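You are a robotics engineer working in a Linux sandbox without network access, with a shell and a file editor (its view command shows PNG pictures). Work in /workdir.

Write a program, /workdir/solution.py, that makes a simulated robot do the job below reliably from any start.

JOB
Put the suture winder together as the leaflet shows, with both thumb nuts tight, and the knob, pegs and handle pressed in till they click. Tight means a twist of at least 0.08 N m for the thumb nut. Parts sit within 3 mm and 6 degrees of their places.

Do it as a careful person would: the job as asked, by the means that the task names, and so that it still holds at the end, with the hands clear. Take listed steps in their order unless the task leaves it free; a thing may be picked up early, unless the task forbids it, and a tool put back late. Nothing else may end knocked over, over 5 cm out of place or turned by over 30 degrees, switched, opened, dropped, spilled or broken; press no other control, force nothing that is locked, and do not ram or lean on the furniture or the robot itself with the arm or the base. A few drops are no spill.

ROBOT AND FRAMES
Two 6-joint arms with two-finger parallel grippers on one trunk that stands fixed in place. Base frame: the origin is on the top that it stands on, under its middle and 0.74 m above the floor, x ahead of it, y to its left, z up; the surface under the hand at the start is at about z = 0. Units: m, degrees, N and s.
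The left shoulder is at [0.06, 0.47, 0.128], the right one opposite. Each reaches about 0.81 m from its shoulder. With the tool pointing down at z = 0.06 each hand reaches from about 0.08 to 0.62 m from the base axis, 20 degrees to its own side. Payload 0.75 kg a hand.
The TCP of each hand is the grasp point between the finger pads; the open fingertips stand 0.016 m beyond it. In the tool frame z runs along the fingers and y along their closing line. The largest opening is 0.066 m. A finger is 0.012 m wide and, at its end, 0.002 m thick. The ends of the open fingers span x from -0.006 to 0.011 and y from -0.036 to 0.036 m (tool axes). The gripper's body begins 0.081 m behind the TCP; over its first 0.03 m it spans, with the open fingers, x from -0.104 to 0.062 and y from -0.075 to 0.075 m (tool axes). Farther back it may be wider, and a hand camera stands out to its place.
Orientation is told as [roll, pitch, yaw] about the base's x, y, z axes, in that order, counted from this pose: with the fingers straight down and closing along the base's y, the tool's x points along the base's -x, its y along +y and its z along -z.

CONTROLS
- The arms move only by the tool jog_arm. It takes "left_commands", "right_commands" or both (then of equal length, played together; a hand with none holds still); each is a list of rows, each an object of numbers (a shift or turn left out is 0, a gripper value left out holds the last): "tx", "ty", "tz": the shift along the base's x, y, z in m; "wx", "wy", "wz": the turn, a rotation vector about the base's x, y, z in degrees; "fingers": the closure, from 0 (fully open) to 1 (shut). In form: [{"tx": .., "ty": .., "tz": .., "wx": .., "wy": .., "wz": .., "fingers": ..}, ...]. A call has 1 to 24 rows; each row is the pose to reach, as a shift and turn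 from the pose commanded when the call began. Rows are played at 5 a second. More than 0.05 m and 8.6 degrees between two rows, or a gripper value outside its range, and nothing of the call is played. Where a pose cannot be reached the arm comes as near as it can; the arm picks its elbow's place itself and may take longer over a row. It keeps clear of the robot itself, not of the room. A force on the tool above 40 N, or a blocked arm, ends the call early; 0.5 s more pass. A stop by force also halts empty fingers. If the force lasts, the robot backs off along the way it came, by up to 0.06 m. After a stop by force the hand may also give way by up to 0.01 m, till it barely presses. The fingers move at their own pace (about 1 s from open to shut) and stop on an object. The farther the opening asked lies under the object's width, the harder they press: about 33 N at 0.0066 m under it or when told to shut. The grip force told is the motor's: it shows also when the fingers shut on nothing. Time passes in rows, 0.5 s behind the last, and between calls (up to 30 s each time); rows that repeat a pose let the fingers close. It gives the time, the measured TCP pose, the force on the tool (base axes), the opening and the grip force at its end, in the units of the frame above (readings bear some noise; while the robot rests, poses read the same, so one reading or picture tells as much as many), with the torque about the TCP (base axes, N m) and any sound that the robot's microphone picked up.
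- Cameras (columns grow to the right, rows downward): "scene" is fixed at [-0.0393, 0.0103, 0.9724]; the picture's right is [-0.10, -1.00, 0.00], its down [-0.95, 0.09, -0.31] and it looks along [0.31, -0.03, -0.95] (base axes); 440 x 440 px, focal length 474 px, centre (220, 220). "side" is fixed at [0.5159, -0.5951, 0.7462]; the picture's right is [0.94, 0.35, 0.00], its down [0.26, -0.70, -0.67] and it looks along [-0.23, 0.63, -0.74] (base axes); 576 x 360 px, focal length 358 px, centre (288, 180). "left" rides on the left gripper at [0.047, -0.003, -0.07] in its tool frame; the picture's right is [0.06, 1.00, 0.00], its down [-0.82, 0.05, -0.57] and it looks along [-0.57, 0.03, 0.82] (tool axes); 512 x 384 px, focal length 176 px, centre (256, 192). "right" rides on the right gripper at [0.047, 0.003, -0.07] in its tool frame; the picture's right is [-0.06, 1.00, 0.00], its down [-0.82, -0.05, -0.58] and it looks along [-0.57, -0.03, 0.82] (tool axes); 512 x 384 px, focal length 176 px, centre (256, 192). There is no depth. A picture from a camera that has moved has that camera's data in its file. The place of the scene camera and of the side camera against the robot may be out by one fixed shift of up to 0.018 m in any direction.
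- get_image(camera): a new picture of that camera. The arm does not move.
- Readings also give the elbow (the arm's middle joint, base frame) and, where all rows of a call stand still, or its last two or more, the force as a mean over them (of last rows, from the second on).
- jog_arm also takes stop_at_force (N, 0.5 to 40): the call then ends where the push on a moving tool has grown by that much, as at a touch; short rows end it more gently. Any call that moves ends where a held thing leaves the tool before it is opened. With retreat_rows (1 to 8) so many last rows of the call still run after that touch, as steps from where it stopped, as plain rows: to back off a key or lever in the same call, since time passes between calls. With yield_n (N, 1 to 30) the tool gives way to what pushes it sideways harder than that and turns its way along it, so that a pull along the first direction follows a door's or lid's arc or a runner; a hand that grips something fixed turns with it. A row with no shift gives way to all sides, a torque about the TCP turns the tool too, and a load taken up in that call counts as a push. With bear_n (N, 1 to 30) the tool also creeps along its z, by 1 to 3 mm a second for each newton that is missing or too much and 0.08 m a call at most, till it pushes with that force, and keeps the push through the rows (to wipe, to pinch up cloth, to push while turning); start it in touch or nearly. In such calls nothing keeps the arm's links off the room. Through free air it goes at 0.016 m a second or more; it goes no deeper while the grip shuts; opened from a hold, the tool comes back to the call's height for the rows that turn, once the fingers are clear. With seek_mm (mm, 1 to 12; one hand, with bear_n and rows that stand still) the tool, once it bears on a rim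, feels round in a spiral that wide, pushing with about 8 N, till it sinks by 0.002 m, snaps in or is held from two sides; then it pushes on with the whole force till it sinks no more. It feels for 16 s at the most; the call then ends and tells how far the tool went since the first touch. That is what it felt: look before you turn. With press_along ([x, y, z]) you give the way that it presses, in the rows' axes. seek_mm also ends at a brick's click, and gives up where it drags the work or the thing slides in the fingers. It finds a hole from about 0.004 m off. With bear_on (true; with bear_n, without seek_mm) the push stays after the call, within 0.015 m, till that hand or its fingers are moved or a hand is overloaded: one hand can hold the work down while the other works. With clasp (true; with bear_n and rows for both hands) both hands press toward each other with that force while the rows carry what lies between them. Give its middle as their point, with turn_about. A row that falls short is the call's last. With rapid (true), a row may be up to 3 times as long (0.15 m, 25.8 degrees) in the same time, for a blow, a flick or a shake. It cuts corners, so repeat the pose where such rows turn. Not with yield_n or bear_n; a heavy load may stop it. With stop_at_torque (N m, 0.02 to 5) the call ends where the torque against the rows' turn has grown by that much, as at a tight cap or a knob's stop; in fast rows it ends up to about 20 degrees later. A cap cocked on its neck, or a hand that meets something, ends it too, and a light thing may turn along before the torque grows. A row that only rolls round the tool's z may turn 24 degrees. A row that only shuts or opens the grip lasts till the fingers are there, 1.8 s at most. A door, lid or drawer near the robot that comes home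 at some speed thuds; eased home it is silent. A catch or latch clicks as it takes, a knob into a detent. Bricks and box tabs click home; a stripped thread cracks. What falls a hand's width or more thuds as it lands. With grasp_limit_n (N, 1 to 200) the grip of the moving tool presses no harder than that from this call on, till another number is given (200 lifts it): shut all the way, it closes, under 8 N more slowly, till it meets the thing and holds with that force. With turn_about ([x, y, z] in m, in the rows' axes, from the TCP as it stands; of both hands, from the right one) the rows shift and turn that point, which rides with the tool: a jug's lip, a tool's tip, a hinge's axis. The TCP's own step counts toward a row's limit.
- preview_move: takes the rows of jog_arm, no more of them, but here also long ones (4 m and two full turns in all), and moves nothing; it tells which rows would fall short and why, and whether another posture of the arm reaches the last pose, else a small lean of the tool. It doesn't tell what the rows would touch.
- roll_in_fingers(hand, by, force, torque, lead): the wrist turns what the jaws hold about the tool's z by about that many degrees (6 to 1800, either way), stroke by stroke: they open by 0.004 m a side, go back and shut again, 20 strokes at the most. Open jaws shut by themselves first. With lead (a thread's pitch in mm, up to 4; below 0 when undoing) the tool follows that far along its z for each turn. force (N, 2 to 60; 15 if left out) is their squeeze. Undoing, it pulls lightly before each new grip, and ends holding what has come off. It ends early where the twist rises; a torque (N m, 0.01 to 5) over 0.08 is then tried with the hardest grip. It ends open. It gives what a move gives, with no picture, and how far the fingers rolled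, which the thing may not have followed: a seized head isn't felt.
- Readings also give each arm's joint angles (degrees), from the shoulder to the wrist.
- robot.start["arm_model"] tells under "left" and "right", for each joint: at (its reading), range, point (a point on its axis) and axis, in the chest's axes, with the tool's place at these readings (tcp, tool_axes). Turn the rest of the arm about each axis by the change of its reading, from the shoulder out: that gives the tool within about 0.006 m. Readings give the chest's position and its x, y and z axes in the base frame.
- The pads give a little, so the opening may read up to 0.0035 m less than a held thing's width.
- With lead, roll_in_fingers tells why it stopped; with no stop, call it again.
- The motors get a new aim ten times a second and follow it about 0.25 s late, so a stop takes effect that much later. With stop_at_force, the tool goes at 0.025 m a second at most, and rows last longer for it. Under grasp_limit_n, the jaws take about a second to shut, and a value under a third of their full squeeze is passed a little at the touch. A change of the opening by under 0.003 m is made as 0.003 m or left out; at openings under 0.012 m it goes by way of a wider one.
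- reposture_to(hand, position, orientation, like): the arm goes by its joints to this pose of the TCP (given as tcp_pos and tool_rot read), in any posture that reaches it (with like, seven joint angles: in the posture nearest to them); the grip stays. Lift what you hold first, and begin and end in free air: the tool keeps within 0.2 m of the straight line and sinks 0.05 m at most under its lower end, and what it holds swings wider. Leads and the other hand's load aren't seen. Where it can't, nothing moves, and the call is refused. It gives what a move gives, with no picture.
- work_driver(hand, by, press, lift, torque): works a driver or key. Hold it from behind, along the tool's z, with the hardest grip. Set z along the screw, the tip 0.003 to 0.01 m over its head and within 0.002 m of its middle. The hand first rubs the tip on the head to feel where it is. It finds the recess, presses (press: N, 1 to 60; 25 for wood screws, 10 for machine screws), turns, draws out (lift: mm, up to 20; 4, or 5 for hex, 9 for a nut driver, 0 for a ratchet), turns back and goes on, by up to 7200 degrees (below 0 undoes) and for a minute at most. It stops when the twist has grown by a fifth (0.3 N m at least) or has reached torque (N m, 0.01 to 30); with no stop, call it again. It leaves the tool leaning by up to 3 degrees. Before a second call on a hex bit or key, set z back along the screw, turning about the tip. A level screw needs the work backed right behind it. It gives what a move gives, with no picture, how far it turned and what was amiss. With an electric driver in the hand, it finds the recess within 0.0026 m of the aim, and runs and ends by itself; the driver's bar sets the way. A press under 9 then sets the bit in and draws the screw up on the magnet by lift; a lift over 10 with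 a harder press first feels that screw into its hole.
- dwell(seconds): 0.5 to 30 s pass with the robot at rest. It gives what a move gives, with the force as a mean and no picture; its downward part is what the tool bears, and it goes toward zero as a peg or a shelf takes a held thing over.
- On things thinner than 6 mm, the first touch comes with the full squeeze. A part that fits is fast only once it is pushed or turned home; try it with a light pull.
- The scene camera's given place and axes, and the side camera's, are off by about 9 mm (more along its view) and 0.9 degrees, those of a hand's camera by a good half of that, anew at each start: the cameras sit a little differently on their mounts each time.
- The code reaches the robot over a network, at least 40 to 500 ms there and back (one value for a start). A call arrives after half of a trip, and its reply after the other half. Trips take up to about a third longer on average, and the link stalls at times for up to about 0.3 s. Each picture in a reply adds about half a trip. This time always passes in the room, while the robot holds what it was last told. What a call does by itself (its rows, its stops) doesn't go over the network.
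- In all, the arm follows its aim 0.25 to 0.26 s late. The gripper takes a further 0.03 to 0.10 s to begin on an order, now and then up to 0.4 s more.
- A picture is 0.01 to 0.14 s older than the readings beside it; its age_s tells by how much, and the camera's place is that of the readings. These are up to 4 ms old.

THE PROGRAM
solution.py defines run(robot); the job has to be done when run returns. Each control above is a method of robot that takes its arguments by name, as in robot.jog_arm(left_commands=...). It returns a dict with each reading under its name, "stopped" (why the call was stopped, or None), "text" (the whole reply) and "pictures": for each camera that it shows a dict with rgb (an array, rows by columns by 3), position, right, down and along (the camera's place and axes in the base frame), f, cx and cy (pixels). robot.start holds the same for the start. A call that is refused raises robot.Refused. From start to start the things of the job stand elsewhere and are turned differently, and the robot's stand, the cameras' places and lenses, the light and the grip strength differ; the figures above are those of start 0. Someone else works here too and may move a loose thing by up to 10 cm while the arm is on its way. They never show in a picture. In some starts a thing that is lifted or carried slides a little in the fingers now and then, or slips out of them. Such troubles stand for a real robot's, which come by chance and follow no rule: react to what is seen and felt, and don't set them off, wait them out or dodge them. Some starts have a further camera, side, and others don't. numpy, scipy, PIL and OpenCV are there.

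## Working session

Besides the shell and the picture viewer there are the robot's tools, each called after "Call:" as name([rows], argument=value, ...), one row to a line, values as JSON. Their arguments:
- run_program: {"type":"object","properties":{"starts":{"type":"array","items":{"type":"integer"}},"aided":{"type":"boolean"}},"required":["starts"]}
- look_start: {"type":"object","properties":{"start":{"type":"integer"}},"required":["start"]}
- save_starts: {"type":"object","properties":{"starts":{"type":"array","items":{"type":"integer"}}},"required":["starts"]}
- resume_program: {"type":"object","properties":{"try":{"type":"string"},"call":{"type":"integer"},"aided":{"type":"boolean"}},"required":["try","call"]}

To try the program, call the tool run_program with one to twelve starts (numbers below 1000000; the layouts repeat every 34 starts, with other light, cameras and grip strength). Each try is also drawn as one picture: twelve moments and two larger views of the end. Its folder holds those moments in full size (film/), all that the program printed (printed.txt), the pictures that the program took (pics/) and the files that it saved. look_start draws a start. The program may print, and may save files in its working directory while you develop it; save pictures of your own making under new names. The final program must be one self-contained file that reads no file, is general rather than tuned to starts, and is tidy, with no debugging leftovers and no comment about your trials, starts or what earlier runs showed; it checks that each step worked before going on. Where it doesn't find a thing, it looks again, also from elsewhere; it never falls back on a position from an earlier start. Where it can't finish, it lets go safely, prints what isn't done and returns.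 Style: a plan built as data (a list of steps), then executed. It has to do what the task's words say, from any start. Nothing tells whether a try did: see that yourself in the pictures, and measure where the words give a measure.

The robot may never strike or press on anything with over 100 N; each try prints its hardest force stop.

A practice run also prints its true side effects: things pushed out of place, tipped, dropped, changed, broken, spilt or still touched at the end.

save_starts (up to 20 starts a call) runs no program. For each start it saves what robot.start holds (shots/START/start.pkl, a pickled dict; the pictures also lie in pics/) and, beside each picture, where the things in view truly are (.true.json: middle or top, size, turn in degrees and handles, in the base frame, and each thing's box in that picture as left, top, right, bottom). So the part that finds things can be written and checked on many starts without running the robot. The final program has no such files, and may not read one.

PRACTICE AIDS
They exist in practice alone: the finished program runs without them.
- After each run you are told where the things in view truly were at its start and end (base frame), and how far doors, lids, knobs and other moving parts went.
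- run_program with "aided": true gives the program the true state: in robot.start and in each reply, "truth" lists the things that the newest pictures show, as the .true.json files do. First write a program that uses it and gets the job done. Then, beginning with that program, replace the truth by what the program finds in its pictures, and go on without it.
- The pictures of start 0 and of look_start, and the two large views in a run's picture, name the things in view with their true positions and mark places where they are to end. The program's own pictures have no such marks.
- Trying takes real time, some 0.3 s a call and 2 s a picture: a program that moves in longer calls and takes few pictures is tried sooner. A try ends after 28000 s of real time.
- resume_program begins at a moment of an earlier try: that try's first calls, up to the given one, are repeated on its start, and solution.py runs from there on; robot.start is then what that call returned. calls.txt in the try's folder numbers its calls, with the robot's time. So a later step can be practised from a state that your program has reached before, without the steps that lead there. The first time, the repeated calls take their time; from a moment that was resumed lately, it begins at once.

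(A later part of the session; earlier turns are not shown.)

```bash
cd /workdir; cat src/a_geom.py src/a2_paint.py src/b_shape.py
```

```text
"""Assembles the suture winder with two soft arms, guided by the hand cameras."""
import functools
import itertools
from dataclasses import dataclass

import cv2
import numpy as np
from scipy.spatial import ConvexHull, cKDTree
from scipy.spatial.distance import cdist
from scipy.spatial.transform import Rotation

MM = 1e-3
DEG = np.pi / 180
EX, EY, EZ = np.eye(3)


# ---------------------------------------------------------------- rigid motions

def turn(vector):
    """Rotation matrix of a rotation vector (radians)."""
    return cv2.Rodrigues(np.asarray(vector, float).reshape(3, 1))[0]


def turn_vector(rotation):
    return Rotation.from_matrix(rotation).as_rotvec()


def about(axis, angle):
    """Rotation matrices about a coordinate axis (0, 1 or 2), for one angle or an array of them."""
    out = np.zeros(np.shape(angle) + (3, 3))
    i, j = (axis + 1) % 3, (axis + 2) % 3
    out[..., axis, axis] = 1
    out[..., i, i] = out[..., j, j] = np.cos(angle)
    out[..., j, i] = np.sin(angle)
    out[..., i, j] = -np.sin(angle)
    return out


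def rx(angle):
    return about(0, angle)


def ry(angle):
    return about(1, angle)


def rz(angle):
    return about(2, angle)


def pose(position=(0, 0, 0), rotation=np.eye(3)):
    out = np.zeros(np.broadcast_shapes(np.shape(position)[:-1], np.shape(rotation)[:-2]) + (4, 4))
    out[..., :3, :3], out[..., :3, 3], out[..., 3, 3] = rotation, position, 1
    return out


def at_mm(x, y, z, rotation=np.eye(3)):
    return pose(np.array([x, y, z]) * MM, rotation)


def inverse(frame):
    return pose(-frame[:3, :3].T @ frame[:3, 3], frame[:3, :3].T)


def carry(frame, points):
    if frame.ndim > 2:
        return points @ frame[..., :3, :3].swapaxes(-1, -2) + frame[..., None, :3, 3]
    return np.asarray(points) @ frame[:3, :3].T + frame[:3, 3]


def nudged(frame, six):
    """The frame shifted by six[:3] and turned about its own origin by six[3:]."""
    return pose(frame[:3, 3] + six[:3], turn(six[3:]) @ frame[:3, :3])


def difference(frame, reference):
    """The shift and turn that nudge reference into frame."""
    return np.r_[frame[:3, 3] - reference[:3, 3], turn_vector(frame[:3, :3] @ reference[:3, :3].T)]


def shifted(frame, shift):
    return pose(frame[..., :3, 3] + shift, frame[..., :3, :3])


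def norm(vector):
    return float(np.linalg.norm(vector))


def norm_of(vectors):
    return np.linalg.norm(vectors, axis=-1)


def unit(vector):
    return np.asarray(vector, float) / max(norm(vector), 1e-12)


def wrap(angle):
    return (angle + np.pi) % (2 * np.pi) - np.pi


def heading(vector):
    return float(np.arctan2(vector[1], vector[0]))


def angle_between(a, b):
    return float(np.arctan2(norm(np.cross(a, b)), np.dot(a, b)))


def align(a, b):
    """The least rotation that takes direction a to direction b."""
    axis = np.cross(a, b)
    if norm(axis) < 1e-9:
        axis = np.cross(a, EX if abs(a[0]) < 0.9 * norm(a) else EY)
    return turn(unit(axis) * angle_between(a, b))




def crossing(vector):
    """The matrix that takes the cross product with a vector."""
    return np.cross(np.eye(3), vector)


def both(rotation):
    """Turns the shift and the turn of a nudge alike."""
    return np.kron(np.eye(2), rotation)


def spread_of(shift, tilt):
    """Covariance of a nudge from its spreads in mm and degrees, each one number or one for each axis."""
    return np.diag(np.r_[np.broadcast_to(shift, 3) * MM, np.broadcast_to(tilt, 3) * DEG] ** 2)


# ---------------------------------------------------------------- paints

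# Mean and spread of (log brightness, log red/green, log blue/green), with the table's colour as the reference.
TABLE_COLOUR = np.array([140.0, 172.0, 155.0])
PAINTS = {
    "any": ((4.9, -0.05, 0.0), (0.5, 0.5, 0.5)),
    "mask": ((3.7, -0.04, -0.03), (0.4, 0.1, 0.1)),
    "finger": ((3.7, -0.06, -0.04), (0.33, 0.08, 0.08)),
    "table": ((4.9, -0.19, -0.1), (0.33, 0.05, 0.05)),
    "blue": ((4.35, -0.15, 0.3), (0.3, 0.07, 0.09)),
    "navy": ((3.95, -0.22, 0.35), (0.35, 0.09, 0.1)),
    "white": ((5.1, 0.0, -0.01), (0.3, 0.045, 0.05)),
    "red": ((4.25, 0.88, -0.12), (0.35, 0.2, 0.11)),
    "brass": ((4.25, 0.18, -0.9), (0.33, 0.12, 0.24)),
    "yellow": ((4.25, 0.0, -1.15), (0.42, 0.07, 0.28)),
    "wood": ((4.65, 0.22, -0.33), (0.33, 0.06, 0.08)),
    "black": ((3.85, -0.02, -0.04), (0.38, 0.1, 0.13)),
    "steel": ((4.7, -0.03, -0.07), (0.42, 0.13, 0.16)),
    "print": ((4.75, -0.02, -0.05), (0.3, 0.07, 0.07)),
    "white hole": ((4.1, 0.02, -0.03), (0.4, 0.06, 0.07)),
    "red hole": ((3.1, 0.95, -0.05), (0.35, 0.22, 0.12)),
    "brass hole": ((3.4, 0.08, -0.92), (0.27, 0.13, 0.2)),
    "wood hole": ((3.6, 0.28, -0.42), (0.42, 0.09, 0.12)),
    "navy hole": ((3.3, -0.2, 0.2), (0.4, 0.12, 0.18)),
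}
PAINT = {name: number for number, name in enumerate(PAINTS)}
PAINT_MEAN, PAINT_SPREAD = np.array(list(PAINTS.values())).swapaxes(0, 1)
# ---------------------------------------------------------------- solids and their outlines

LINE, CIRCLE, FLANK = range(3)


def hull(paint, points):
    """Convex solid through points (mm)."""
    return [("hull", paint, np.array(points, float) * MM)]


def box(paint, xs, ys, zs, rounding=0.0):
    corners = []
    for signs in itertools.product((0, 1), repeat=3):
        corner = np.array([span[s] for span, s in zip((xs, ys, zs), signs)], float)
        inward = rounding * (1 - 2 * np.array(signs))
        ways = np.vstack([np.eye(3), (1 - np.eye(3)) / np.sqrt(2)])
        corners += list(corner + inward * (1 - ways)) if rounding else [corner]
    return hull(paint, corners)


def lathe(paint, profile, at=(0, 0, 0), axis=EZ):
    """Stack of cones through a profile of (radius, height) in mm."""
    at, axis = np.array(at, float), np.array(axis, float)
    return [("cone", paint, ((at + h0 * axis) * MM, axis, (h1 - h0) * MM, r0 * MM, r1 * MM))
            for (r0, h0), (r1, h1) in zip(profile, profile[1:]) if h1 > h0]


def disc(paint, radius, at, axis=EZ):
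    """A round patch on a face, such as the mouth of a hole."""
    return lathe(paint, [(radius, 0), (radius, 0.03)], at, axis)


class Shape:
    """A union of convex solids that can be hit by rays and can list the edges a camera may see."""

    def __init__(self, solids):
        self.solids = solids
        planes, starts, hull_paints, cones, cone_paints, edges, extent = [], [], [], [], [], [], []
        for kind, paint, data in solids:
            paint = PAINT[paint]
            if kind == "hull":
                mesh = ConvexHull(data)
                starts.append(len(planes))
                planes += list(np.unique(mesh.equations.round(7), axis=0))
                hull_paints.append(paint)
                extent += list(data)
                edges += [(LINE, paint, 0, 0, *data[a], *data[b], *EX, *EY) for a, b in self.creases(mesh)]
                continue
            foot, axis, length, r0, r1 = data
            head = foot + axis * length
            across = unit(np.cross(axis, EY if abs(axis[1]) < 0.9 else EX))
            frame = (*across, *np.cross(axis, across))
            cones.append((*foot, *axis, length, r0, (r1 - r0) / length))
            cone_paints.append(paint)
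            extent += [end + s * r * np.sqrt(1 - axis.clip(-1, 1) ** 2) for end, r in ((foot, r0), (head, r1))
                       for s in (-1, 1)]
            edges.append((CIRCLE, paint, r1, r1, *head, *head, *frame))
            if length > 0.2 * MM:
                edges.append((CIRCLE, paint, r0, r0, *foot, *foot, *frame))
                edges += [(FLANK + side, paint, r0, r1, *foot, *head, *frame) for side in (0, 1)]
        self.planes, self.starts = np.array(planes, np.float32), starts
        self.cones = np.array(cones)
        self.paints = np.array(hull_paints + cone_paints)
        edges = np.array(edges)
        self.edges = edges[np.sort(np.unique(edges.round(7), axis=0, return_index=True)[1])]
        self.low, self.high = np.min(extent, 0), np.max(extent, 0)
        self.middle, self.radius = (self.low + self.high) / 2, norm(self.high - self.low) / 2

    @staticmethod
    def creases(mesh):
        found = set()
        for face, corners in enumerate(mesh.simplices):
            for k, other in enumerate(mesh.neighbors[face]):
                if mesh.equations[face, :3] @ mesh.equations[other, :3] < 0.998:
                    found.add(tuple(sorted(np.delete(corners, k))))
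        return sorted(found)

    @functools.cache
    def skin(self, spacing):
        """Points on the solids' faces, about `spacing` apart, and the paint of each."""
        points, paints = [], []
        for kind, paint, data in self.solids:
            if kind == "hull":
                found = []
                for a, b, c in data[ConvexHull(data).simplices]:
                    count = int(max(norm(a - b), norm(b - c), norm(c - a)) / spacing) + 2
                    u, v = np.mgrid[:count, :count].reshape(2, -1, 1) / (count - 1)
                    found.append((a + u * (b - a) + v * (c - a))[(u + v)[:, 0] < 1.001])
            else:
                foot, axis, length, r0, r1 = data
                corners, found = np.array([(0, 0), (r0, 0), (r1, length), (0, length)]), []
                for a, b in zip(corners, corners[1:]):
                    for radius, height in np.linspace(a, b, int(norm(b - a) / spacing) + 2):
                        angles = np.linspace(0, 2 * np.pi, int(2 * np.pi * radius / spacing) + 2)
                        ring = rz(angles) @ [radius, 0, height]
                        found.append(foot + ring @ align(EZ, axis).T)
            points.append(np.vstack(found))
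            paints += [PAINT[paint]] * len(points[-1])
        points = np.vstack(points)
        distinct = np.unique((points / (0.75 * spacing)).round(), axis=0, return_index=True)[1]
        return points[distinct], np.array(paints)[distinct]

    def hit(self, origin, rays):
        """Depth and paint where each ray from origin first meets the shape (depth inf for a miss)."""
        depths = []
        with np.errstate(all="ignore"):
            if self.starts:
                slope = rays.astype(np.float32) @ self.planes[:, :3].T
                cross = -(self.planes[:, :3] @ origin.astype(np.float32) + self.planes[:, 3]) / slope
                enter = np.maximum.reduceat(np.where(slope < 0, cross, 0), self.starts, axis=1)
                leave = np.minimum.reduceat(np.where(slope >= 0, cross, np.inf), self.starts, axis=1)
                depths.append(np.where((enter < leave) & (enter > 0), enter, np.inf))
            if len(self.cones):
                start, axis = origin - self.cones[:, :3], self.cones[:, 3:6]
                length, r0, taper = self.cones[:, 6:].T
                height, climb = (start * axis).sum(1), rays @ axis.T
                radius, growth = r0 + taper * height, taper * climb
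                a = (rays ** 2).sum(1)[:, None] - climb ** 2 - growth ** 2
                b = rays @ start.T - height * climb - radius * growth
                c = (start ** 2).sum(1) - height ** 2 - radius ** 2
                root = np.sqrt(b * b - a * c)
                first, second = (-b - root) / a, (-b + root) / a
                low, high = -height / climb, (length - height) / climb
                enter = np.maximum(np.minimum(low, high), np.where((a > 0) | (growth > 0), first, -np.inf))
                leave = np.minimum(np.maximum(low, high), np.where((a > 0) | (growth < 0), second, np.inf))
                depths.append(np.where((enter < leave) & (enter > 0), enter, np.inf))
        depths = np.hstack(depths)
        nearest = depths.argmin(1)
        return depths[np.arange(len(rays)), nearest], self.paints[nearest]

    def sample(self, eye, step):
        """Edge number, angle and run of points about `step` radians apart as seen from eye."""
        kind, r0, r1 = self.edges[:, 0], self.edges[:, 2], self.edges[:, 3]
        foot, head, across, beside = np.split(self.edges[:, 4:], 4, axis=1)
        run, to_eye = head - foot, eye - foot
        length = np.linalg.norm(run, axis=1) + 1e-12
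        along = (to_eye * run).sum(1) / length
        distance = np.linalg.norm(to_eye - run * (along / length).clip(0, 1)[:, None], axis=1)
        u, v = (to_eye * across).sum(1), (to_eye * beside).sum(1)
        grazing = (r0 + (r1 - r0) / length * along) / (np.hypot(u, v) + 1e-12)
        flank = np.arctan2(v, u) + np.where(kind == FLANK, 1, -1) * np.arccos(grazing.clip(-1, 1))
        count = np.where(kind == CIRCLE, np.maximum(12, 2 * np.pi * r0 / (step * distance)),
                         np.minimum(length / (step * distance) + 0.5, 70)).astype(int)
        count[(kind >= FLANK) & (abs(grazing) >= 1)] = 0
        edge = np.repeat(np.arange(len(count)), count)
        share = (np.arange(len(edge)) - np.repeat(np.cumsum(count) - count, count) + 0.5) / count[edge]
        return edge, np.where(kind[edge] == CIRCLE, 2 * np.pi * share, flank[edge]), share

    def points(self, edge, angle, share):
        """Places and tangents of sampled edge points."""
        rows = self.edges[edge]
        r0, r1 = rows[:, 2:3], rows[:, 3:4]
        foot, head, across, beside = np.split(rows[:, 4:], 4, axis=1)
        cos, sin, share = np.cos(angle)[:, None], np.sin(angle)[:, None], share[:, None]
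        radial = cos * across + sin * beside
        tangent = np.where(rows[:, :1] == CIRCLE, cos * beside - sin * across, head - foot + (r1 - r0) * radial)
        return foot + share * (head - foot) + (r0 + share * (r1 - r0)) * radial, tangent
```

```bash
cd /workdir; cat src/c_vision.py src/d_parts.py
```

```text
# ---------------------------------------------------------------- pictures and edges in them

EDGE_NOISE = 0.3


def hue(rgb):
    """Log brightness and two log colour ratios: the ratios hardly change in a shadow."""
    logs = np.log(np.maximum(rgb, 0) + 10.0)
    return np.stack([logs.mean(-1), logs[..., 0] - logs[..., 1], logs[..., 2] - logs[..., 1]], -1)


def misfit(hues, paint):
    """Squared distance, in spreads, of hues from what a paint looks like."""
    return np.square((hues - PAINT_MEAN[paint]) / PAINT_SPREAD[paint]).sum(-1)


class Picture:
    def __init__(self, data):
        self.rgb = np.asarray(data["rgb"], np.float32)
        self.f, self.centre = float(data["f"]), np.array([data["cx"], data["cy"]]) - 0.5
        self.size = np.array(self.rgb.shape[1::-1])
        axes = np.array([data["right"], data["down"], data["along"]]).T
        self.told = pose(data["position"], Rotation.from_matrix(axes).as_matrix())
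        self.smooth = cv2.GaussianBlur(self.rgb, (0, 0), 0.6)

    def balance(self, gains):
        self.smooth = self.smooth * np.float32(gains)

    def project(self, points):
        return points[..., :2] / np.maximum(points[..., 2:], 1e-3) * self.f + self.centre

    def rays(self, pixels):
        flat = (np.asarray(pixels, float) - self.centre) / self.f
        return np.concatenate([flat, np.ones_like(flat[..., :1])], -1)

    def inside(self, pixels, margin):
        return ((pixels > margin) & (pixels < self.size - 1 - margin)).all(-1)

    def colours(self, pixels):
        pixels = pixels.astype(np.float32)
        return cv2.remap(self.smooth, pixels[..., 0], pixels[..., 1], cv2.INTER_CUBIC,
                         borderMode=cv2.BORDER_REPLICATE)


def cast(bodies, rays):
    """Depth and paint seen along rays; bodies are (shape, pose in the camera's frame)."""
    depth, paint = np.full(len(rays), np.inf), np.full(len(rays), PAINT["any"])
    lengths = np.linalg.norm(rays, axis=1)
    for shape, frame in bodies:
        middle = carry(frame, shape.middle)
        near = np.flatnonzero((np.linalg.norm(np.cross(rays, middle), axis=1) < shape.radius * lengths))
        if len(near):
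            found, colour = shape.hit(inverse(frame)[:3, 3], rays[near] @ frame[:3, :3])
            first = found < depth[near]
            depth[near[first]], paint[near[first]] = found[first], colour[first]
    return depth, paint


class Outline:
    """Points on a body's visible edges between two paints, with the picture's edges found near each."""

    CLEAR = 1.8

    def __init__(self, picture, shape, frame, bodies, reach, spacing=3.0):
        self.picture = picture
        self.key = shape.sample(inverse(frame)[:3, 3], spacing / picture.f)
        self.points, tangents = shape.points(*self.key)
        seen = carry(frame, self.points)
        self.pixels = picture.project(seen)
        tangents = tangents / np.linalg.norm(tangents, axis=1, keepdims=True)
        run = picture.project(seen + 1e-4 * tangents @ frame[:3, :3].T) - self.pixels
        self.normals = run[:, ::-1] * [1, -1] / (np.linalg.norm(run, axis=1, keepdims=True) + 1e-12)
        self.sides = np.zeros((len(seen), 2), int)
        self.keep((seen[:, 2] > 0.015) & picture.inside(self.pixels, 4))
        for offset in (0.15, self.CLEAR):
            probes = self.pixels[:, None] + np.array([-offset, offset])[:, None] * self.normals[:, None]
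            depth, paint = (a.reshape(-1, 2) for a in cast(bodies, picture.rays(probes).reshape(-1, 3)))
            if offset < 1:
                own = shape.edges[self.key[0], 1:2] == paint
                gap = depth - carry(frame, self.points)[:, 2:]
                self.sides = paint
                self.keep((paint[:, 0] != paint[:, 1]) & (own & (abs(gap) < 3 * MM)).any(1) & (gap > -3 * MM).all(1)
                          & (paint != PAINT["mask"]).all(1))
            else:
                self.keep((paint == self.sides).all(1))
        self.found = self.search(reach) if len(self.points) else np.zeros((0, 3))

    def keep(self, chosen):
        self.key = tuple(part[chosen] for part in self.key)
        self.points, self.pixels = self.points[chosen], self.pixels[chosen]
        self.normals, self.sides = self.normals[chosen], self.sides[chosen]

    def search(self, reach):
        """Offsets along each normal of up to three edges with the right colours on both sides."""
        steps = np.arange(-np.ceil(reach) - 3, np.ceil(reach) + 3.1, 0.5)
        line = self.pixels[:, None] + steps[:, None] * self.normals[:, None]
        beside = 0.8 * self.normals[:, None, ::-1] * [1, -1]
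        profile = sum(self.picture.colours(line + k * beside) for k in (-1, 0, 1)) / 3
        before, after = profile[:, :-8], profile[:, 8:]
        jump = np.linalg.norm(after - before, axis=2)
        slope = np.linalg.norm(profile[:, 5:-3] - profile[:, 3:-5], axis=2)
        first, second = self.sides[:, :1], self.sides[:, 1:]
        a, b = hue(before), hue(after)
        fit = np.maximum(misfit(a, first), misfit(b, second))
        swapped = misfit(a, second) + misfit(b, first) - misfit(a, first) - misfit(b, second)
        good = (fit < 22) & (swapped > 2) & (jump > 0.1 * np.linalg.norm(before + after + 60, axis=2) / 2)
        left, middle, right = slope[:, :-2], slope[:, 1:-1], slope[:, 2:]
        score = np.where((middle > left) & (middle >= right) & good[:, 1:-1] & (middle > 0.2 * jump[:, 1:-1]),
                         middle * np.minimum(swapped[:, 1:-1], 30), 0)
        place = steps[5:-5] + 0.25 * (left - right) / np.minimum(left - 2 * middle + right, -1e-6)
        best = np.argsort(-score, axis=1)[:, :3]
        score, place = np.take_along_axis(score, best, 1), np.take_along_axis(place, best, 1)
        return np.where(score > 0.3 * score[:, :1] + 1e-9, place, 1e3)

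    def offsets(self, frame):
        """How far along its normal each point lies, with the body at frame, from where it was sampled."""
        return ((self.picture.project(carry(frame, self.points)) - self.pixels) * self.normals).sum(1)

    def errors(self, offsets):
        gaps = offsets[:, None] - self.found
        return np.take_along_axis(gaps, abs(gaps).argmin(1)[:, None], 1)[:, 0]



    def slopes(self, frame):
        """Change of each offset with a nudge of the frame."""
        seen = carry(frame, self.points)
        push = np.c_[self.normals, -(self.normals * seen[:, :2]).sum(1) / seen[:, 2]] * self.picture.f / seen[:, 2:]
        return np.c_[push, np.cross(seen - frame[:3, 3], push)]

    def weights(self):
        """Points on one edge share their error, so a long edge counts for less than its points."""
        return self.sharpness() / (1 + np.bincount(self.key[0])[self.key[0]] / 6) / EDGE_NOISE ** 2

    def sharpness(self):
        """Steel mirrors what is around it, so its edges say little."""
        return np.where((self.sides == PAINT["steel"]).any(1), 0.08, 1)


@dataclass
class Fit:
    frame: np.ndarray
    information: np.ndarray
    pull: np.ndarray
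    points: int
    share: float


def fit(picture, shape, expected, covariance, others):
    """The pose near the expected one (camera axes) at which the shape's outline lies on the picture's edges."""
    values, vectors = np.linalg.eigh(covariance)
    spread = vectors * np.sqrt(values.clip(1e-14))
    guesses = np.random.default_rng(0).normal(size=(200, 6)) * np.linspace(0, 1.6, 200)[:, None]
    depth = max(norm(carry(expected, shape.middle)) - 0.5 * shape.radius, 0.06)
    blur = (norm(spread[:3]) + norm(spread[3:]) * (shape.radius + norm(shape.middle))) * picture.f / depth
    reach, step, frame = float(np.clip(1.5 * blur, 3, 30)), np.zeros(6), expected
    for attempt in range(6):
        outline = Outline(picture, shape, frame, others + [(shape, frame)], reach)
        if len(outline.points) < 8:
            return None
        slopes, weights = outline.slopes(frame) @ spread, outline.weights()

        def errors_at(steps):
            gaps = ((steps - step) @ slopes.T)[..., None] - outline.found
            return np.take_along_axis(gaps, abs(gaps).argmin(-1)[..., None], -1)[..., 0]

        def costs_at(steps, scale):
            return (weights * (1 - 1 / (1 + (errors_at(steps) / scale) ** 2))).sum(1) * 0.5 + (steps ** 2).sum(1)

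        steps = guesses[np.argsort(costs_at(guesses, reach / 4))[:10]] if attempt == 0 else step[None]
        for scale in np.geomspace(max(reach / 3, 1), 0.6, 7):
            errors = errors_at(steps)
            trust = weights / (1 + (errors / scale) ** 2) ** 2
            normal = slopes.T @ (trust[..., None] * slopes) + np.eye(6)
            steps = steps - np.linalg.solve(normal, ((trust * errors) @ slopes + steps)[..., None])[..., 0]
        best = costs_at(steps, 0.7).argmin()
        errors, trust, moved = errors_at(steps)[best], trust[best], abs(slopes @ (steps[best] - step)).max()
        step = steps[best]
        frame = nudged(expected, spread @ step)
        if reach <= 3 and moved < 1.5:
            break
        reach = float(np.clip(moved / 2, 3, max(3, reach * 0.7)))
    slopes = outline.slopes(frame)
    information = slopes.T @ (trust[:, None] * slopes)
    pull = information @ spread @ step - slopes.T @ (trust * errors)
    return Fit(frame, information, pull, len(errors), np.average(abs(errors) < 0.8, weights=outline.sharpness()))


# ---------------------------------------------------------------- what the things look like (mm)

PLATE_TOP = 14.2
STUDS = ((30.3, -35.1), (92.85, 11.75))
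POST = (-88.0, -58.3)
CHEEKS = (-88.0, 25.0, 67.0)
CHEEK_FACE = 18.6
BLOCK_HOLES = (-45.0, 0.0, 45.0)
PEG_CIRCLE, HANDLE_CIRCLE = 29.0, 26.0


def base_solids():
    x, y, z = CHEEKS
    solids = box("blue", (-145, 145), (-82.5, 82.5), (0, PLATE_TOP), 3)
    solids += box("white", (-35.1, 55.5), (49.9, 66.2), (PLATE_TOP, PLATE_TOP + 0.2))
    for stud in STUDS:
        solids += lathe("brass", [(9, PLATE_TOP), (9, 18)], (*stud, 0))
        solids += lathe("steel", [(3.95, 18), (3.95, 45.6), (3, 45.6), (3, 56.7), (2, 57.7)], (*stud, 0))
    solids += lathe("navy", [(7, PLATE_TOP), (7, 52)], (*POST, 0)) + disc("white", 7, (*POST, 52))
    solids += lathe("steel", [(2.9, 52), (2.9, 77), (1.9, 78)], (*POST, 0))
    for side in (-1, 1):
        faces = (x + side * 12.45, x + side * CHEEK_FACE)
        solids += hull("navy", [(face, y + end * half, height) for face in faces for end in (-1, 1)
                                for half, height in ((20, PLATE_TOP), (20, 70), (11, 80))])
        solids += disc("navy hole", 4.4, (faces[0], y, z), -side * EX)
        solids += disc("navy hole", 4.4, (faces[1], y, z), side * EX)
        solids += box("black", (x - 12.45, x + 12.45), sorted((y + side * 25.5, y + side * 32.8)), (PLATE_TOP, 23.2))
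    return solids


def rest_solids():
    solids = box("wood", (-85, 85), (-85, 85), (0, 9.8), 1.5) + box("wood", (-3, 1), (-62.5, -37.5), (9.8, 18))
    for side in (-1, 1):
        solids += box("wood", sorted((side * 12.8, side * 20.2)), (0, 80), (9.8, 33.8))
        for xs, y, top in (((-61, -43), -50, 17.2), ((40, 57), -49.5, 15)):
            solids += box("wood", xs, sorted((y + side * 10.8, y + side * 14.9)), (9.8, top))
    return solids


def block_solids():
    corners = [(sx * x, sy * y, z) for x, y in ((67.5, 17), (66.6, 19.1), (64.5, 20))
               for sx in (-1, 1) for sy in (-1, 1) for z in (0, 18)]
    return hull("wood", corners) + [solid for x in BLOCK_HOLES for solid in disc("wood hole", 4.3, (x, 0, 18))]


def reel_solids():
    solids = lathe("yellow", [(38.6, 3), (38.6, 18)])
    for side in (-1, 1):
        middle, axis = np.array([0, 0, 10.5]), side * EZ
        solids += lathe("black", [(43.6, 7.5), (44.4, 8.3), (44.4, 9.65), (43.6, 10.45)], middle, axis)
        solids += disc("print", 38.4, middle + 10.45 * axis, axis) + disc("mask", 13, middle + 10.48 * axis, axis)
    return solids


def bored(paint, radius, height):
    return disc(paint + " hole", radius, (0, 0, height)) + disc(paint + " hole", radius, (0, 0, 0), -EZ)


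def wheel_solids(paint, radius, holes, hole_radius):
    solids = lathe(paint, [(radius - 1, 0), (radius, 1), (radius, 12), (radius - 1, 13), (13, 13), (13, 27), (12, 28)])
    for x in holes:
        solids += disc(paint + " hole", hole_radius, (x, 0, 13))
    return solids + bored(paint, 4.1, 28)


# A part's z is its axis: it goes into its place with the end at z = 0 first.
SHAPES = {name: Shape(solids) for name, solids in {
    "table": box("table", (-800, 1000), (-900, 900), (-10, 0)),
    "base": base_solids(),
    "rest": rest_solids(),
    "block": block_solids(),
    "leaflet": hull("white", [(x, y, z) for x in (-210, 210) for y, z in ((-96, 3), (-92, 0), (92, 265), (96, 262))]),
    "reel": reel_solids(),
    "axle": (lathe("steel", [(1.5, 0), (3.9, 3), (3.9, 53)])
             + lathe("black", [(11.3, 53), (12, 53.7), (12, 68.3), (11.3, 69)])),
    "knob": lathe("red", [(11.3, 0), (12, 0.7), (12, 15.7), (9.7, 18)]) + disc("red hole", 4.2, (0, 0, 0), -EZ),
    "roller": (lathe("white", [(11.5, 0), (12, 0.5), (12, 6.5), (10, 10), (12, 13.5), (12, 19.5), (11.5, 20)])
               + bored("white", 3.25, 20)),
    "winding wheel": wheel_solids("white", 41, (-PEG_CIRCLE, PEG_CIRCLE), 3.75),
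    "crank wheel": wheel_solids("red", 35.5, (HANDLE_CIRCLE,), 3.25) + lathe("black", [(36, 2.5), (36, 10.5)]),
    "nut": lathe("brass", [(10.2, 0), (11, 0.8), (11, 11.2), (10.2, 12)]) + bored("brass", 3.1, 12),
    "peg": lathe("steel", [(2.9, 0), (3.5, 0.6), (3.5, 61.4), (2.9, 62)]),
    "handle": (lathe("steel", [(2.4, 0), (3, 0.6), (3, 11.5)])
               + lathe("black", [(6, 11.5), (8, 15.5), (8, 42.5), (6.5, 44)])),
}.items()}


# ---------------------------------------------------------------- the gripper (tool axes)

FULL_OPENING = 0.066
FINGERTIP = np.array([3.0, 0, 16.0]) * MM


def finger_solids(side, opening=0.0):
    """One finger: its sharp end, and a mask for the rest."""
    tip = [(x, y, 16) for x in (-1.9, 8) for y in (0.16, 1.95)]
    waist = [(x, y, -25.9) for x in (-16.9, 16.4) for y in (4.25, 20.3)]
    root = [(x, y, -24) for x in (-17.5, 17) for y in (3, 21)]
    root += [(x, y, z) for x, z in ((-32, -60), (28.5, -42), (30.5, -72)) for y in (6, 26)]
    return [solid for paint, points in (("finger", tip + waist), ("mask", root))
            for solid in hull(paint, np.add(points, (0, opening / 2 / MM, 0)) * (1, side, 1))]


@functools.lru_cache(64)
def fingers_at(opening):
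    return Shape(finger_solids(1, opening) + finger_solids(-1, opening))
```

```bash
cd /workdir; cat src/e_kin.py src/f_belief.py src/g_arm.py
```

```text
# ---------------------------------------------------------------- the arms' links and joints

SIDES = {"left": 1, "right": -1}
SHOULDERS = {hand: np.array([0.06, 0.47 * side, 0.1282]) for hand, side in SIDES.items()}
UPPER_ARM, FOREARM, WRIST = np.array([0.06, 0, 0.3]), 0.3, 0.2
JOINT_AXES = (2, 1, 1, 2, 1, 2)
LOWEST = np.radians([-170, -60, 24, -150, 14, -168])
HIGHEST = np.radians([170, 68, 160, 150, 121, 168])
TOOL_DOWN = np.diag([-1.0, 1.0, -1.0])


def chain(hand, joints):
    """Points on the six joint axes, the axes, and the tool's pose; joints may be a stack of postures."""
    joints = np.asarray(joints)
    point, rotation = np.broadcast_to(SHOULDERS[hand], joints.shape[:-1] + (3,)), np.eye(3)
    points, axes = [], []
    for k, (axis, link) in enumerate(zip(JOINT_AXES, (0 * EZ, UPPER_ARM, 0 * EZ, FOREARM * EZ, 0 * EZ, WRIST * EZ))):
        rotation = rotation @ about(axis, joints[..., k])
        points.append(point)
        axes.append(rotation[..., axis])
        point = point + rotation @ link
    return np.stack(points, -2), np.stack(axes, -2), pose(point, rotation)


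def forward(hand, joints):
    return chain(hand, joints)[2]


def jacobian(hand, joints, point=None):
    """Velocity of a point that rides with the tool, and the tool's turn, for each joint's turn."""
    points, axes, tool = chain(hand, joints)
    return np.vstack([np.cross(axes, (tool[:3, 3] if point is None else point) - points).T, axes.T])


def backward(hand, tool):
    """The elbow-up posture for a tool pose, or for a stack of them; NaN beyond the arm's reach."""
    wrist = tool[..., :3, 3] - WRIST * tool[..., :3, 2] - SHOULDERS[hand]
    upper, bend = norm(UPPER_ARM), np.arctan2(UPPER_ARM[0], UPPER_ARM[2])
    span = np.linalg.norm(wrist, axis=-1)
    waist = np.arctan2(wrist[..., 1], wrist[..., 0])
    with np.errstate(invalid="ignore"):
        shoulder = (np.arccos(wrist[..., 2] / span) - bend
                    - np.arccos((upper ** 2 + span ** 2 - FOREARM ** 2) / (2 * upper * span)))
        elbow = np.pi + bend - np.arccos((upper ** 2 + FOREARM ** 2 - span ** 2) / (2 * upper * FOREARM))
    left = (rz(waist) @ ry(shoulder + elbow)).swapaxes(-1, -2) @ tool[..., :3, :3]
    return np.stack([waist, shoulder, elbow, np.arctan2(left[..., 1, 2], left[..., 0, 2]),
                     np.arccos(left[..., 2, 2].clip(-1, 1)), np.arctan2(left[..., 2, 1], -left[..., 2, 0])], -1)


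def leeway(joints):
    """How far (radians) a posture is from the nearest joint limit; negative if it can't be taken."""
    return np.nan_to_num(np.minimum(joints - LOWEST, HIGHEST - joints).min(-1), nan=-1)


def filled(radius, xs, ys, zs):
    """Balls (x, y, z, radius in m) that fill a box given in mm."""
    spans = [np.linspace(low + 0.7 * radius, high - 0.7 * radius, max(1, round((high - low) / radius)))
             for low, high in (xs, ys, zs)]
    return np.array([(*middle, radius) for middle in itertools.product(*spans)]) * MM


def finger_balls():
    tip = Shape(finger_solids(1)[:1]).skin(3.5 * MM)[0]
    tip = tip[(tip[:, 2] > 0) | (np.arange(len(tip)) % 3 == 0)]
    return np.vstack([np.c_[tip, (FINGERTIP[2] - tip[:, 2]) / 20], filled(12, (-26, 26), (5, 25), (-81, -28))])


FINGER_BALLS = finger_balls()
BODY_BALLS = np.vstack([filled(20, (-26, 26), (-78, 78), (-118, -77)), filled(20, (-108, -30), (-28, 28), (-135, -77)),
                        filled(16, (30, 66), (-18, 18), (-95, -55)), filled(32, (-40, 40), (-36, 36), (-215, -111))])


def hand_balls(opening):
    finger = FINGER_BALLS + [0, opening / 2, 0, 0]
    return np.vstack([finger, finger * [1, -1, 1, 1], BODY_BALLS])


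UPPER_ARM_BALLS = np.array([(0, 0, z, 36) for z in range(90, 270, 30)] + [(0, y, 292, 22) for y in (-36, 0, 36)]
                           + [(60, 0, 300, 58)]) * MM


def arm_balls(hand, joints, in_hand):
    """Middles and radii of balls that cover the arm and the given balls (tool axes) in its hand."""
    points, _, tool = chain(hand, joints)
    upper = pose(points[..., 1, :], rz(joints[..., 0]) @ ry(joints[..., 1]))
    elbow, wrist = points[..., 2:3, :], points[..., 4:5, :]
    forearm = elbow + np.linspace(0, 1, 9)[1:, None] * (wrist - elbow)
    middles = np.concatenate([carry(tool, in_hand[:, :3]), carry(upper, UPPER_ARM_BALLS[:, :3]), forearm], -2)
    return middles, np.r_[in_hand[:, 3], UPPER_ARM_BALLS[:, 3], np.full(8, 0.045)]


class Obstacles:
    """Surface points of things and, as balls, the fixtures and the other arm."""

    FIXTURES = np.array([(0, 0, z, 0.06 if z < 0.1 else 0.045) for z in np.arange(0.02, 0.8, 0.03)])
    FEET = np.array([(x + dx, y, z, radius) for x, y, _ in SHOULDERS.values()
                     for dx, z, radius in ((0, -0.16, 0.2), (0, 0.06, 0.075), (0, 0.12, 0.075), (-0.14, 0, 0.08))])
    WALLS = np.array([(-0.36, -0.568), (0.715, 0.568)])

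    def __init__(self, points, other_arm=np.zeros((0, 4))):
        sparse = points[np.unique((points / 0.008).round() @ [1e6, 1e3, 1], return_index=True)[1]]
        self.fine, self.coarse = (cKDTree(p, balanced_tree=False, compact_nodes=False) for p in (points, sparse))
        self.balls = np.vstack([self.FIXTURES, other_arm])

    def gaps(self, middles, radii, far=0.02):
        """The least gap, up to `far`, between each set of balls and anything else."""
        big = radii > 0.011
        walls = np.minimum(middles[..., :2] - self.WALLS[0], self.WALLS[1] - middles[..., :2]).min(-1)
        near = np.minimum(middles[..., 2], radii + 4 * (walls - radii))
        for tree, own in ((self.fine, ~big), (self.coarse, big & (radii < 0.025)), (self.coarse, radii >= 0.025)):
            if own.any():
                found = tree.query(middles[..., own, :], distance_upper_bound=radii[own].max() + far)[0]
                near[..., own] = np.minimum(near[..., own], found)
        gaps = np.minimum((near - radii).min(-1), far)
        some = big | (np.arange(len(radii)) % 16 == 0)
        for balls, own in ((self.balls, some), (self.FEET, some & (radii < 0.035))):
            apart = cdist(middles[..., own, :].reshape(-1, 3), balls[:, :3]) - balls[:, 3]
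            gaps = np.minimum(gaps, (apart.min(1).reshape(*np.shape(gaps), -1) - radii[own]).min(-1))
        return gaps


# ---------------------------------------------------------------- where everything is believed to be

class Belief:
    """A Kalman filter over the arms' joint errors, the cameras' mounts and the things' poses."""

    def __init__(self):
        self.unknowns, self.covariance = [], np.zeros((0, 0))

    def add(self, unknown, covariance):
        unknown.slot = slice(len(self.covariance), len(self.covariance) + 6)
        self.unknowns.append(unknown)
        self.covariance = np.pad(self.covariance, (0, 6))
        self.reset(unknown, covariance)

    def reset(self, unknown, covariance, kept=0.0):
        """Scales down what is known of one unknown and adds new doubt."""
        self.covariance[unknown.slot] *= kept
        self.covariance[:, unknown.slot] *= kept
        self.covariance[unknown.slot, unknown.slot] += covariance

    def sensitivity(self, node, viewer):
        """Change of a node's pose in the viewer's axes with every unknown."""
        origin = node.frame()[:3, 3]
        return both(viewer.frame()[:3, :3].T) @ (node.motion(origin) - viewer.motion(origin))

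    def doubt(self, node, viewer):
        slopes = self.sensitivity(node, viewer)
        return slopes @ self.covariance @ slopes.T

    def update(self, node, viewer, found):
        slopes = self.sensitivity(node, viewer)
        shared = self.covariance @ slopes.T
        gain = shared @ np.linalg.inv(np.eye(6) + found.information @ (slopes @ shared + spread_of(0.1, 0.05)))
        self.covariance -= gain @ found.information @ shared.T
        self.covariance = (self.covariance + self.covariance.T) / 2
        step = gain @ found.pull
        for unknown in self.unknowns:
            unknown.correct(step[unknown.slot])


class JointErrors:
    def __init__(self, belief, covariance):
        self.angles = np.zeros(6)
        belief.add(self, covariance)

    def correct(self, step):
        self.angles += step


class Node:
    """A pose relative to a parent: another node, an arm's tool, or None for the robot's base frame."""

    def __init__(self, belief, parent, local, covariance):
        self.belief, self.parent, self.local = belief, parent, local
        belief.add(self, covariance)

    def parent_frame(self):
        return self.parent.frame() if self.parent else np.eye(4)

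    def frame(self):
        return self.parent_frame() @ self.local

    def correct(self, step):
        self.local = nudged(self.local, step)

    def motion(self, point):
        """Shift of a point that rides with this node, and the node's turn, for each unknown."""
        out = self.parent.motion(point) if self.parent else np.zeros((6, len(self.belief.covariance)))
        lever = np.eye(6)
        lever[:3, 3:] = -crossing(point - self.frame()[:3, 3])
        out[:, self.slot] += lever @ both(self.parent_frame()[:3, :3])
        return out


class Thing(Node):
    def __init__(self, belief, name, kind):
        super().__init__(belief, None, np.eye(4), np.zeros((6, 6)))
        self.name, self.kind, self.known = name, kind, False

    @property
    def shape(self):
        return SHAPES[self.kind]

    def middle(self):
        return carry(self.frame(), self.shape.middle)

    def put(self, parent, frame, covariance):
        """Takes the thing to be at frame and to go with parent; the doubt is in the parent's axes."""
        self.parent, self.known = parent, True
        self.local = inverse(self.parent_frame()) @ frame
        self.belief.reset(self, np.zeros((6, 6)))
        self.loosen(covariance)

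    def loosen(self, covariance):
        """Adds doubt about the thing's middle and about its turn round that."""
        lever = np.eye(6)
        lever[:3, 3:] = crossing(self.local[:3, :3] @ self.shape.middle)
        self.belief.reset(self, lever @ covariance @ lever.T, kept=1.0)

    def points(self):
        return carry(self.frame(), self.shape.skin(0.008 if self.kind == "leaflet" else 0.003)[0])


# ---------------------------------------------------------------- moving an arm

ROW_KEYS = ("tx", "ty", "tz", "wx", "wy", "wz")
JOINT_ERRORS = np.diag(np.radians([1.0, 0.8, 0.8, 2.0, 2.0, 2.0]) ** 2)
JOINT_PLAY = np.diag(np.radians([0.05, 0.05, 0.07, 0.1, 0.1, 0.07]) ** 2)
STIFFNESS = np.array([140.0, 550.0, 450.0, 50.0, 90.0, 12.0])


class Trouble(Exception):
    """A step didn't work out; the text says how."""


class Stopped(Trouble):
    """A move ended early."""


def read_pose(reply, hand):
    rotation = Rotation.from_euler("xyz", reply[hand + "_tool_rot"], degrees=True).as_matrix()
    return pose(reply[hand + "_tcp_pos"], rotation @ TOOL_DOWN)


def usual_lags(hand, joints):
    """How far each joint's aim must lead it to turn it backward and forward, against friction and weight."""
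    points, _, tool = chain(hand, joints)
    reach = np.hypot(*(0.4 * points[2] + 0.35 * points[4] + 0.25 * tool[:3, 3] - SHOULDERS[hand])[:2])
    return np.radians([[-0.2, -0.9 - 5.2 * reach, -0.85, -0.2, -0.2, -0.25], [0.2, -0.3, 0.0, 0.2, 0.1, 0.25]])


class Arm:
    """One arm: what it reads, what it was told, and where its tool truly is."""

    def __init__(self, robot, hand, belief):
        self.robot, self.hand, self.belief = robot, hand, belief
        self.errors, self.play = JointErrors(belief, JOINT_ERRORS), JointErrors(belief, JOINT_PLAY)
        self.joints = self.aim = backward(hand, read_pose(robot.start, hand))
        self.opening = robot.start[hand + "_opening"]
        self.told_mount = inverse(read_pose(robot.start, hand)) @ Picture(robot.start["pictures"][hand]).told
        self.camera = Node(belief, self, self.told_mount, spread_of((5, 4, 6), 0.35))
        self.fingers = Node(belief, self, np.eye(4), np.zeros((6, 6)))
        self.extra_lags = np.zeros((2, 6))
        self.gains = np.ones(3)
        self.held = None
        self.heard = ""

    def posture(self):
        """The true joint angles."""
        return self.joints + self.errors.angles + self.play.angles

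    def frame(self):
        return forward(self.hand, self.posture())

    def motion(self, point):
        out = np.zeros((6, len(self.belief.covariance)))
        out[:, self.errors.slot] = out[:, self.play.slot] = jacobian(self.hand, self.posture(), point)
        return out

    def balls(self, opening=None):
        """Balls, in tool axes, that cover the hand and what it holds."""
        balls = hand_balls(self.opening if opening is None else opening)
        if self.held:
            points = carry(self.held.local, self.held.shape.skin(0.008)[0])
            balls = np.vstack([balls, np.c_[points, np.full(len(points), 0.002)]])
        return balls

    def moved_to(self, joints):
        kept = np.exp(-abs(joints - self.joints).sum() / (25 * DEG) - 0.05)
        self.play.angles *= kept
        self.belief.reset(self.play, (1 - kept ** 2) * JOINT_PLAY, kept)
        self.joints = joints

    def read(self, reply):
        joints = backward(self.hand, read_pose(reply, self.hand))
        self.moved_to(joints)
        self.opening = reply[self.hand + "_opening"]
        self.force = np.array(reply.get(self.hand + "_mean force", reply[self.hand + "_force"]))
        self.reply = reply

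    def take_aim(self, aim):
        """Sets the command outright, after calls that shift it by an amount they don't tell."""
        tool = forward(self.hand, aim)
        angles = Rotation.from_matrix(tool[:3, :3] @ TOOL_DOWN).as_euler("xyz", degrees=True)
        self.read(self.robot.reposture_to(hand=self.hand, position=tool[:3, 3].tolist(), orientation=angles.tolist()))
        self.aim = aim

    def rows(self, aims, opening=None):
        start = forward(self.hand, self.aim)
        rows = [dict(zip(ROW_KEYS, (difference(tool, start) / np.repeat([1, DEG], 3)).tolist()))
                for tool in forward(self.hand, aims)]
        if opening is not None:
            for row in rows:
                row["fingers"] = float(np.clip(1 - opening / FULL_OPENING, 0, 1))
        return rows

    def paced(self, aims, pace):
        """Aims along the way through the given ones, with no more than `pace` metres of travel for each row."""
        way = np.vstack([self.aim, aims])
        fine = np.vstack([np.linspace(a, b, 12, endpoint=False) for a, b in zip(way, way[1:])] + [way[-1]])
        tools = forward(self.hand, fine)
        turns = Rotation.from_matrix(tools[1:, :3, :3] @ tools[:-1, :3, :3].swapaxes(1, 2)).magnitude()
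        shifts = np.linalg.norm(np.diff(tools[:, :3, 3], axis=0), axis=1)
        swings = abs(np.diff(fine, axis=0) / [1, 1, 1, 1.3, 1.3, 1.3]).max(1)
        run = np.r_[0, np.cumsum(np.max([shifts / pace, turns / (7 * DEG), swings / (6 * DEG)], 0) + 1e-9)]
        marks = np.linspace(0, run[-1], int(np.ceil(run[-1])) + 1)[1:]
        return np.stack([np.interp(marks, run, column) for column in fine.T], -1)

    def jog(self, aims, opening=None, **options):
        """Plays one row for each aim."""
        while len(aims):
            count = len(aims) if len(aims) <= 16 else 13
            self.read(self.robot.jog_arm(**{self.hand + "_commands": self.rows(aims[:count], opening)}, **options))
            self.aim, aims = aims[count - 1], aims[count:]
            self.heard += self.reply["text"]
            if self.reply["stopped"]:
                self.aim = self.joints
                return False
        return True

    def aims_for(self, postures):
        """Aims that lead the joints through true postures, allowing for their lag."""
        joints = np.asarray(postures) - self.errors.angles - self.play.angles
        lag, aims = self.aim - self.joints, []
        for before, after in zip(np.vstack([self.joints, joints]), joints):
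            low, high = usual_lags(self.hand, after) + self.extra_lags
            share = (abs(after - before) / (0.08 * DEG)).clip(0, 1) ** 2
            lag = lag + share * (np.where(after > before, high, low) - lag)
            aims.append(after + lag)
        return np.array(aims)

    def follow(self, postures, pace=0.04, opening=None, learn=True):
        """Moves through true postures in free air."""
        start = self.posture()
        way = np.vstack([start, postures])
        way = np.vstack([np.linspace(a, b, 2 + int(abs(b - a).max() / (3 * DEG)))[1:] for a, b in zip(way, way[1:])])
        aims = self.paced(self.aims_for(way), pace)
        if not self.jog(np.vstack([aims, aims[-1]]), opening):
            raise Stopped(f"the {self.hand} arm was stopped: {self.reply['stopped']}")
        last_step = way[-1] - (way[-2] if len(way) > 1 else start)
        if learn:
            miss = (way[-1] - self.posture()).clip(-0.6 * DEG, 0.6 * DEG) * (abs(last_step) > 0.08 * DEG)
            self.extra_lags[(last_step > 0).astype(int), range(6)] += miss * [0.2, 0.6, 0.25, 0.1, 0.15, 0.1]
            self.extra_lags = self.extra_lags.clip(-1.5 * DEG, 1.5 * DEG)

    def line(self, goal, step=0.01):
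        """True postures along the straight way from the tool's pose to goal."""
        start = self.frame()
        way = difference(goal, start)
        shares = np.linspace(0, 1, 2 + int(max(norm(way[:3]) / step, norm(way[3:]) / (3 * DEG))))[1:]
        postures = backward(self.hand, np.array([nudged(start, share * way) for share in shares]))
        if leeway(postures).min() < -8 * DEG or abs(np.diff(postures, axis=0, prepend=[self.posture()])).max() > 1:
            raise Trouble(f"the {self.hand} arm can't go straight there")
        return postures

    def slide(self, goal, pace=0.02, **options):
        self.follow(self.line(goal), pace, **options)

    def set_fingers(self, opening, **options):
        self.jog(np.tile(self.aim, (2, 1)), opening, **options)

    def give(self, force, point):
        """How far the aims must lead the joints for the hand to push with a force at a point."""
        return jacobian(self.hand, self.posture(), point)[:3].T @ force / STIFFNESS

    def relax(self):
        """Takes the push off."""
        low, high = usual_lags(self.hand, self.joints) + self.extra_lags
        self.jog(self.paced(self.joints + (self.aim - self.joints).clip(low, high), 0.01))


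def jog_together(aims):
    """Plays rows for several arms at once; `aims` holds as many for each."""
    reply = next(iter(aims)).robot.jog_arm(**{arm.hand + "_commands": arm.rows(way) for arm, way in aims.items()})
    for arm, way in aims.items():
        arm.read(reply)
        arm.aim = arm.joints if reply["stopped"] else way[-1]
    return reply
```

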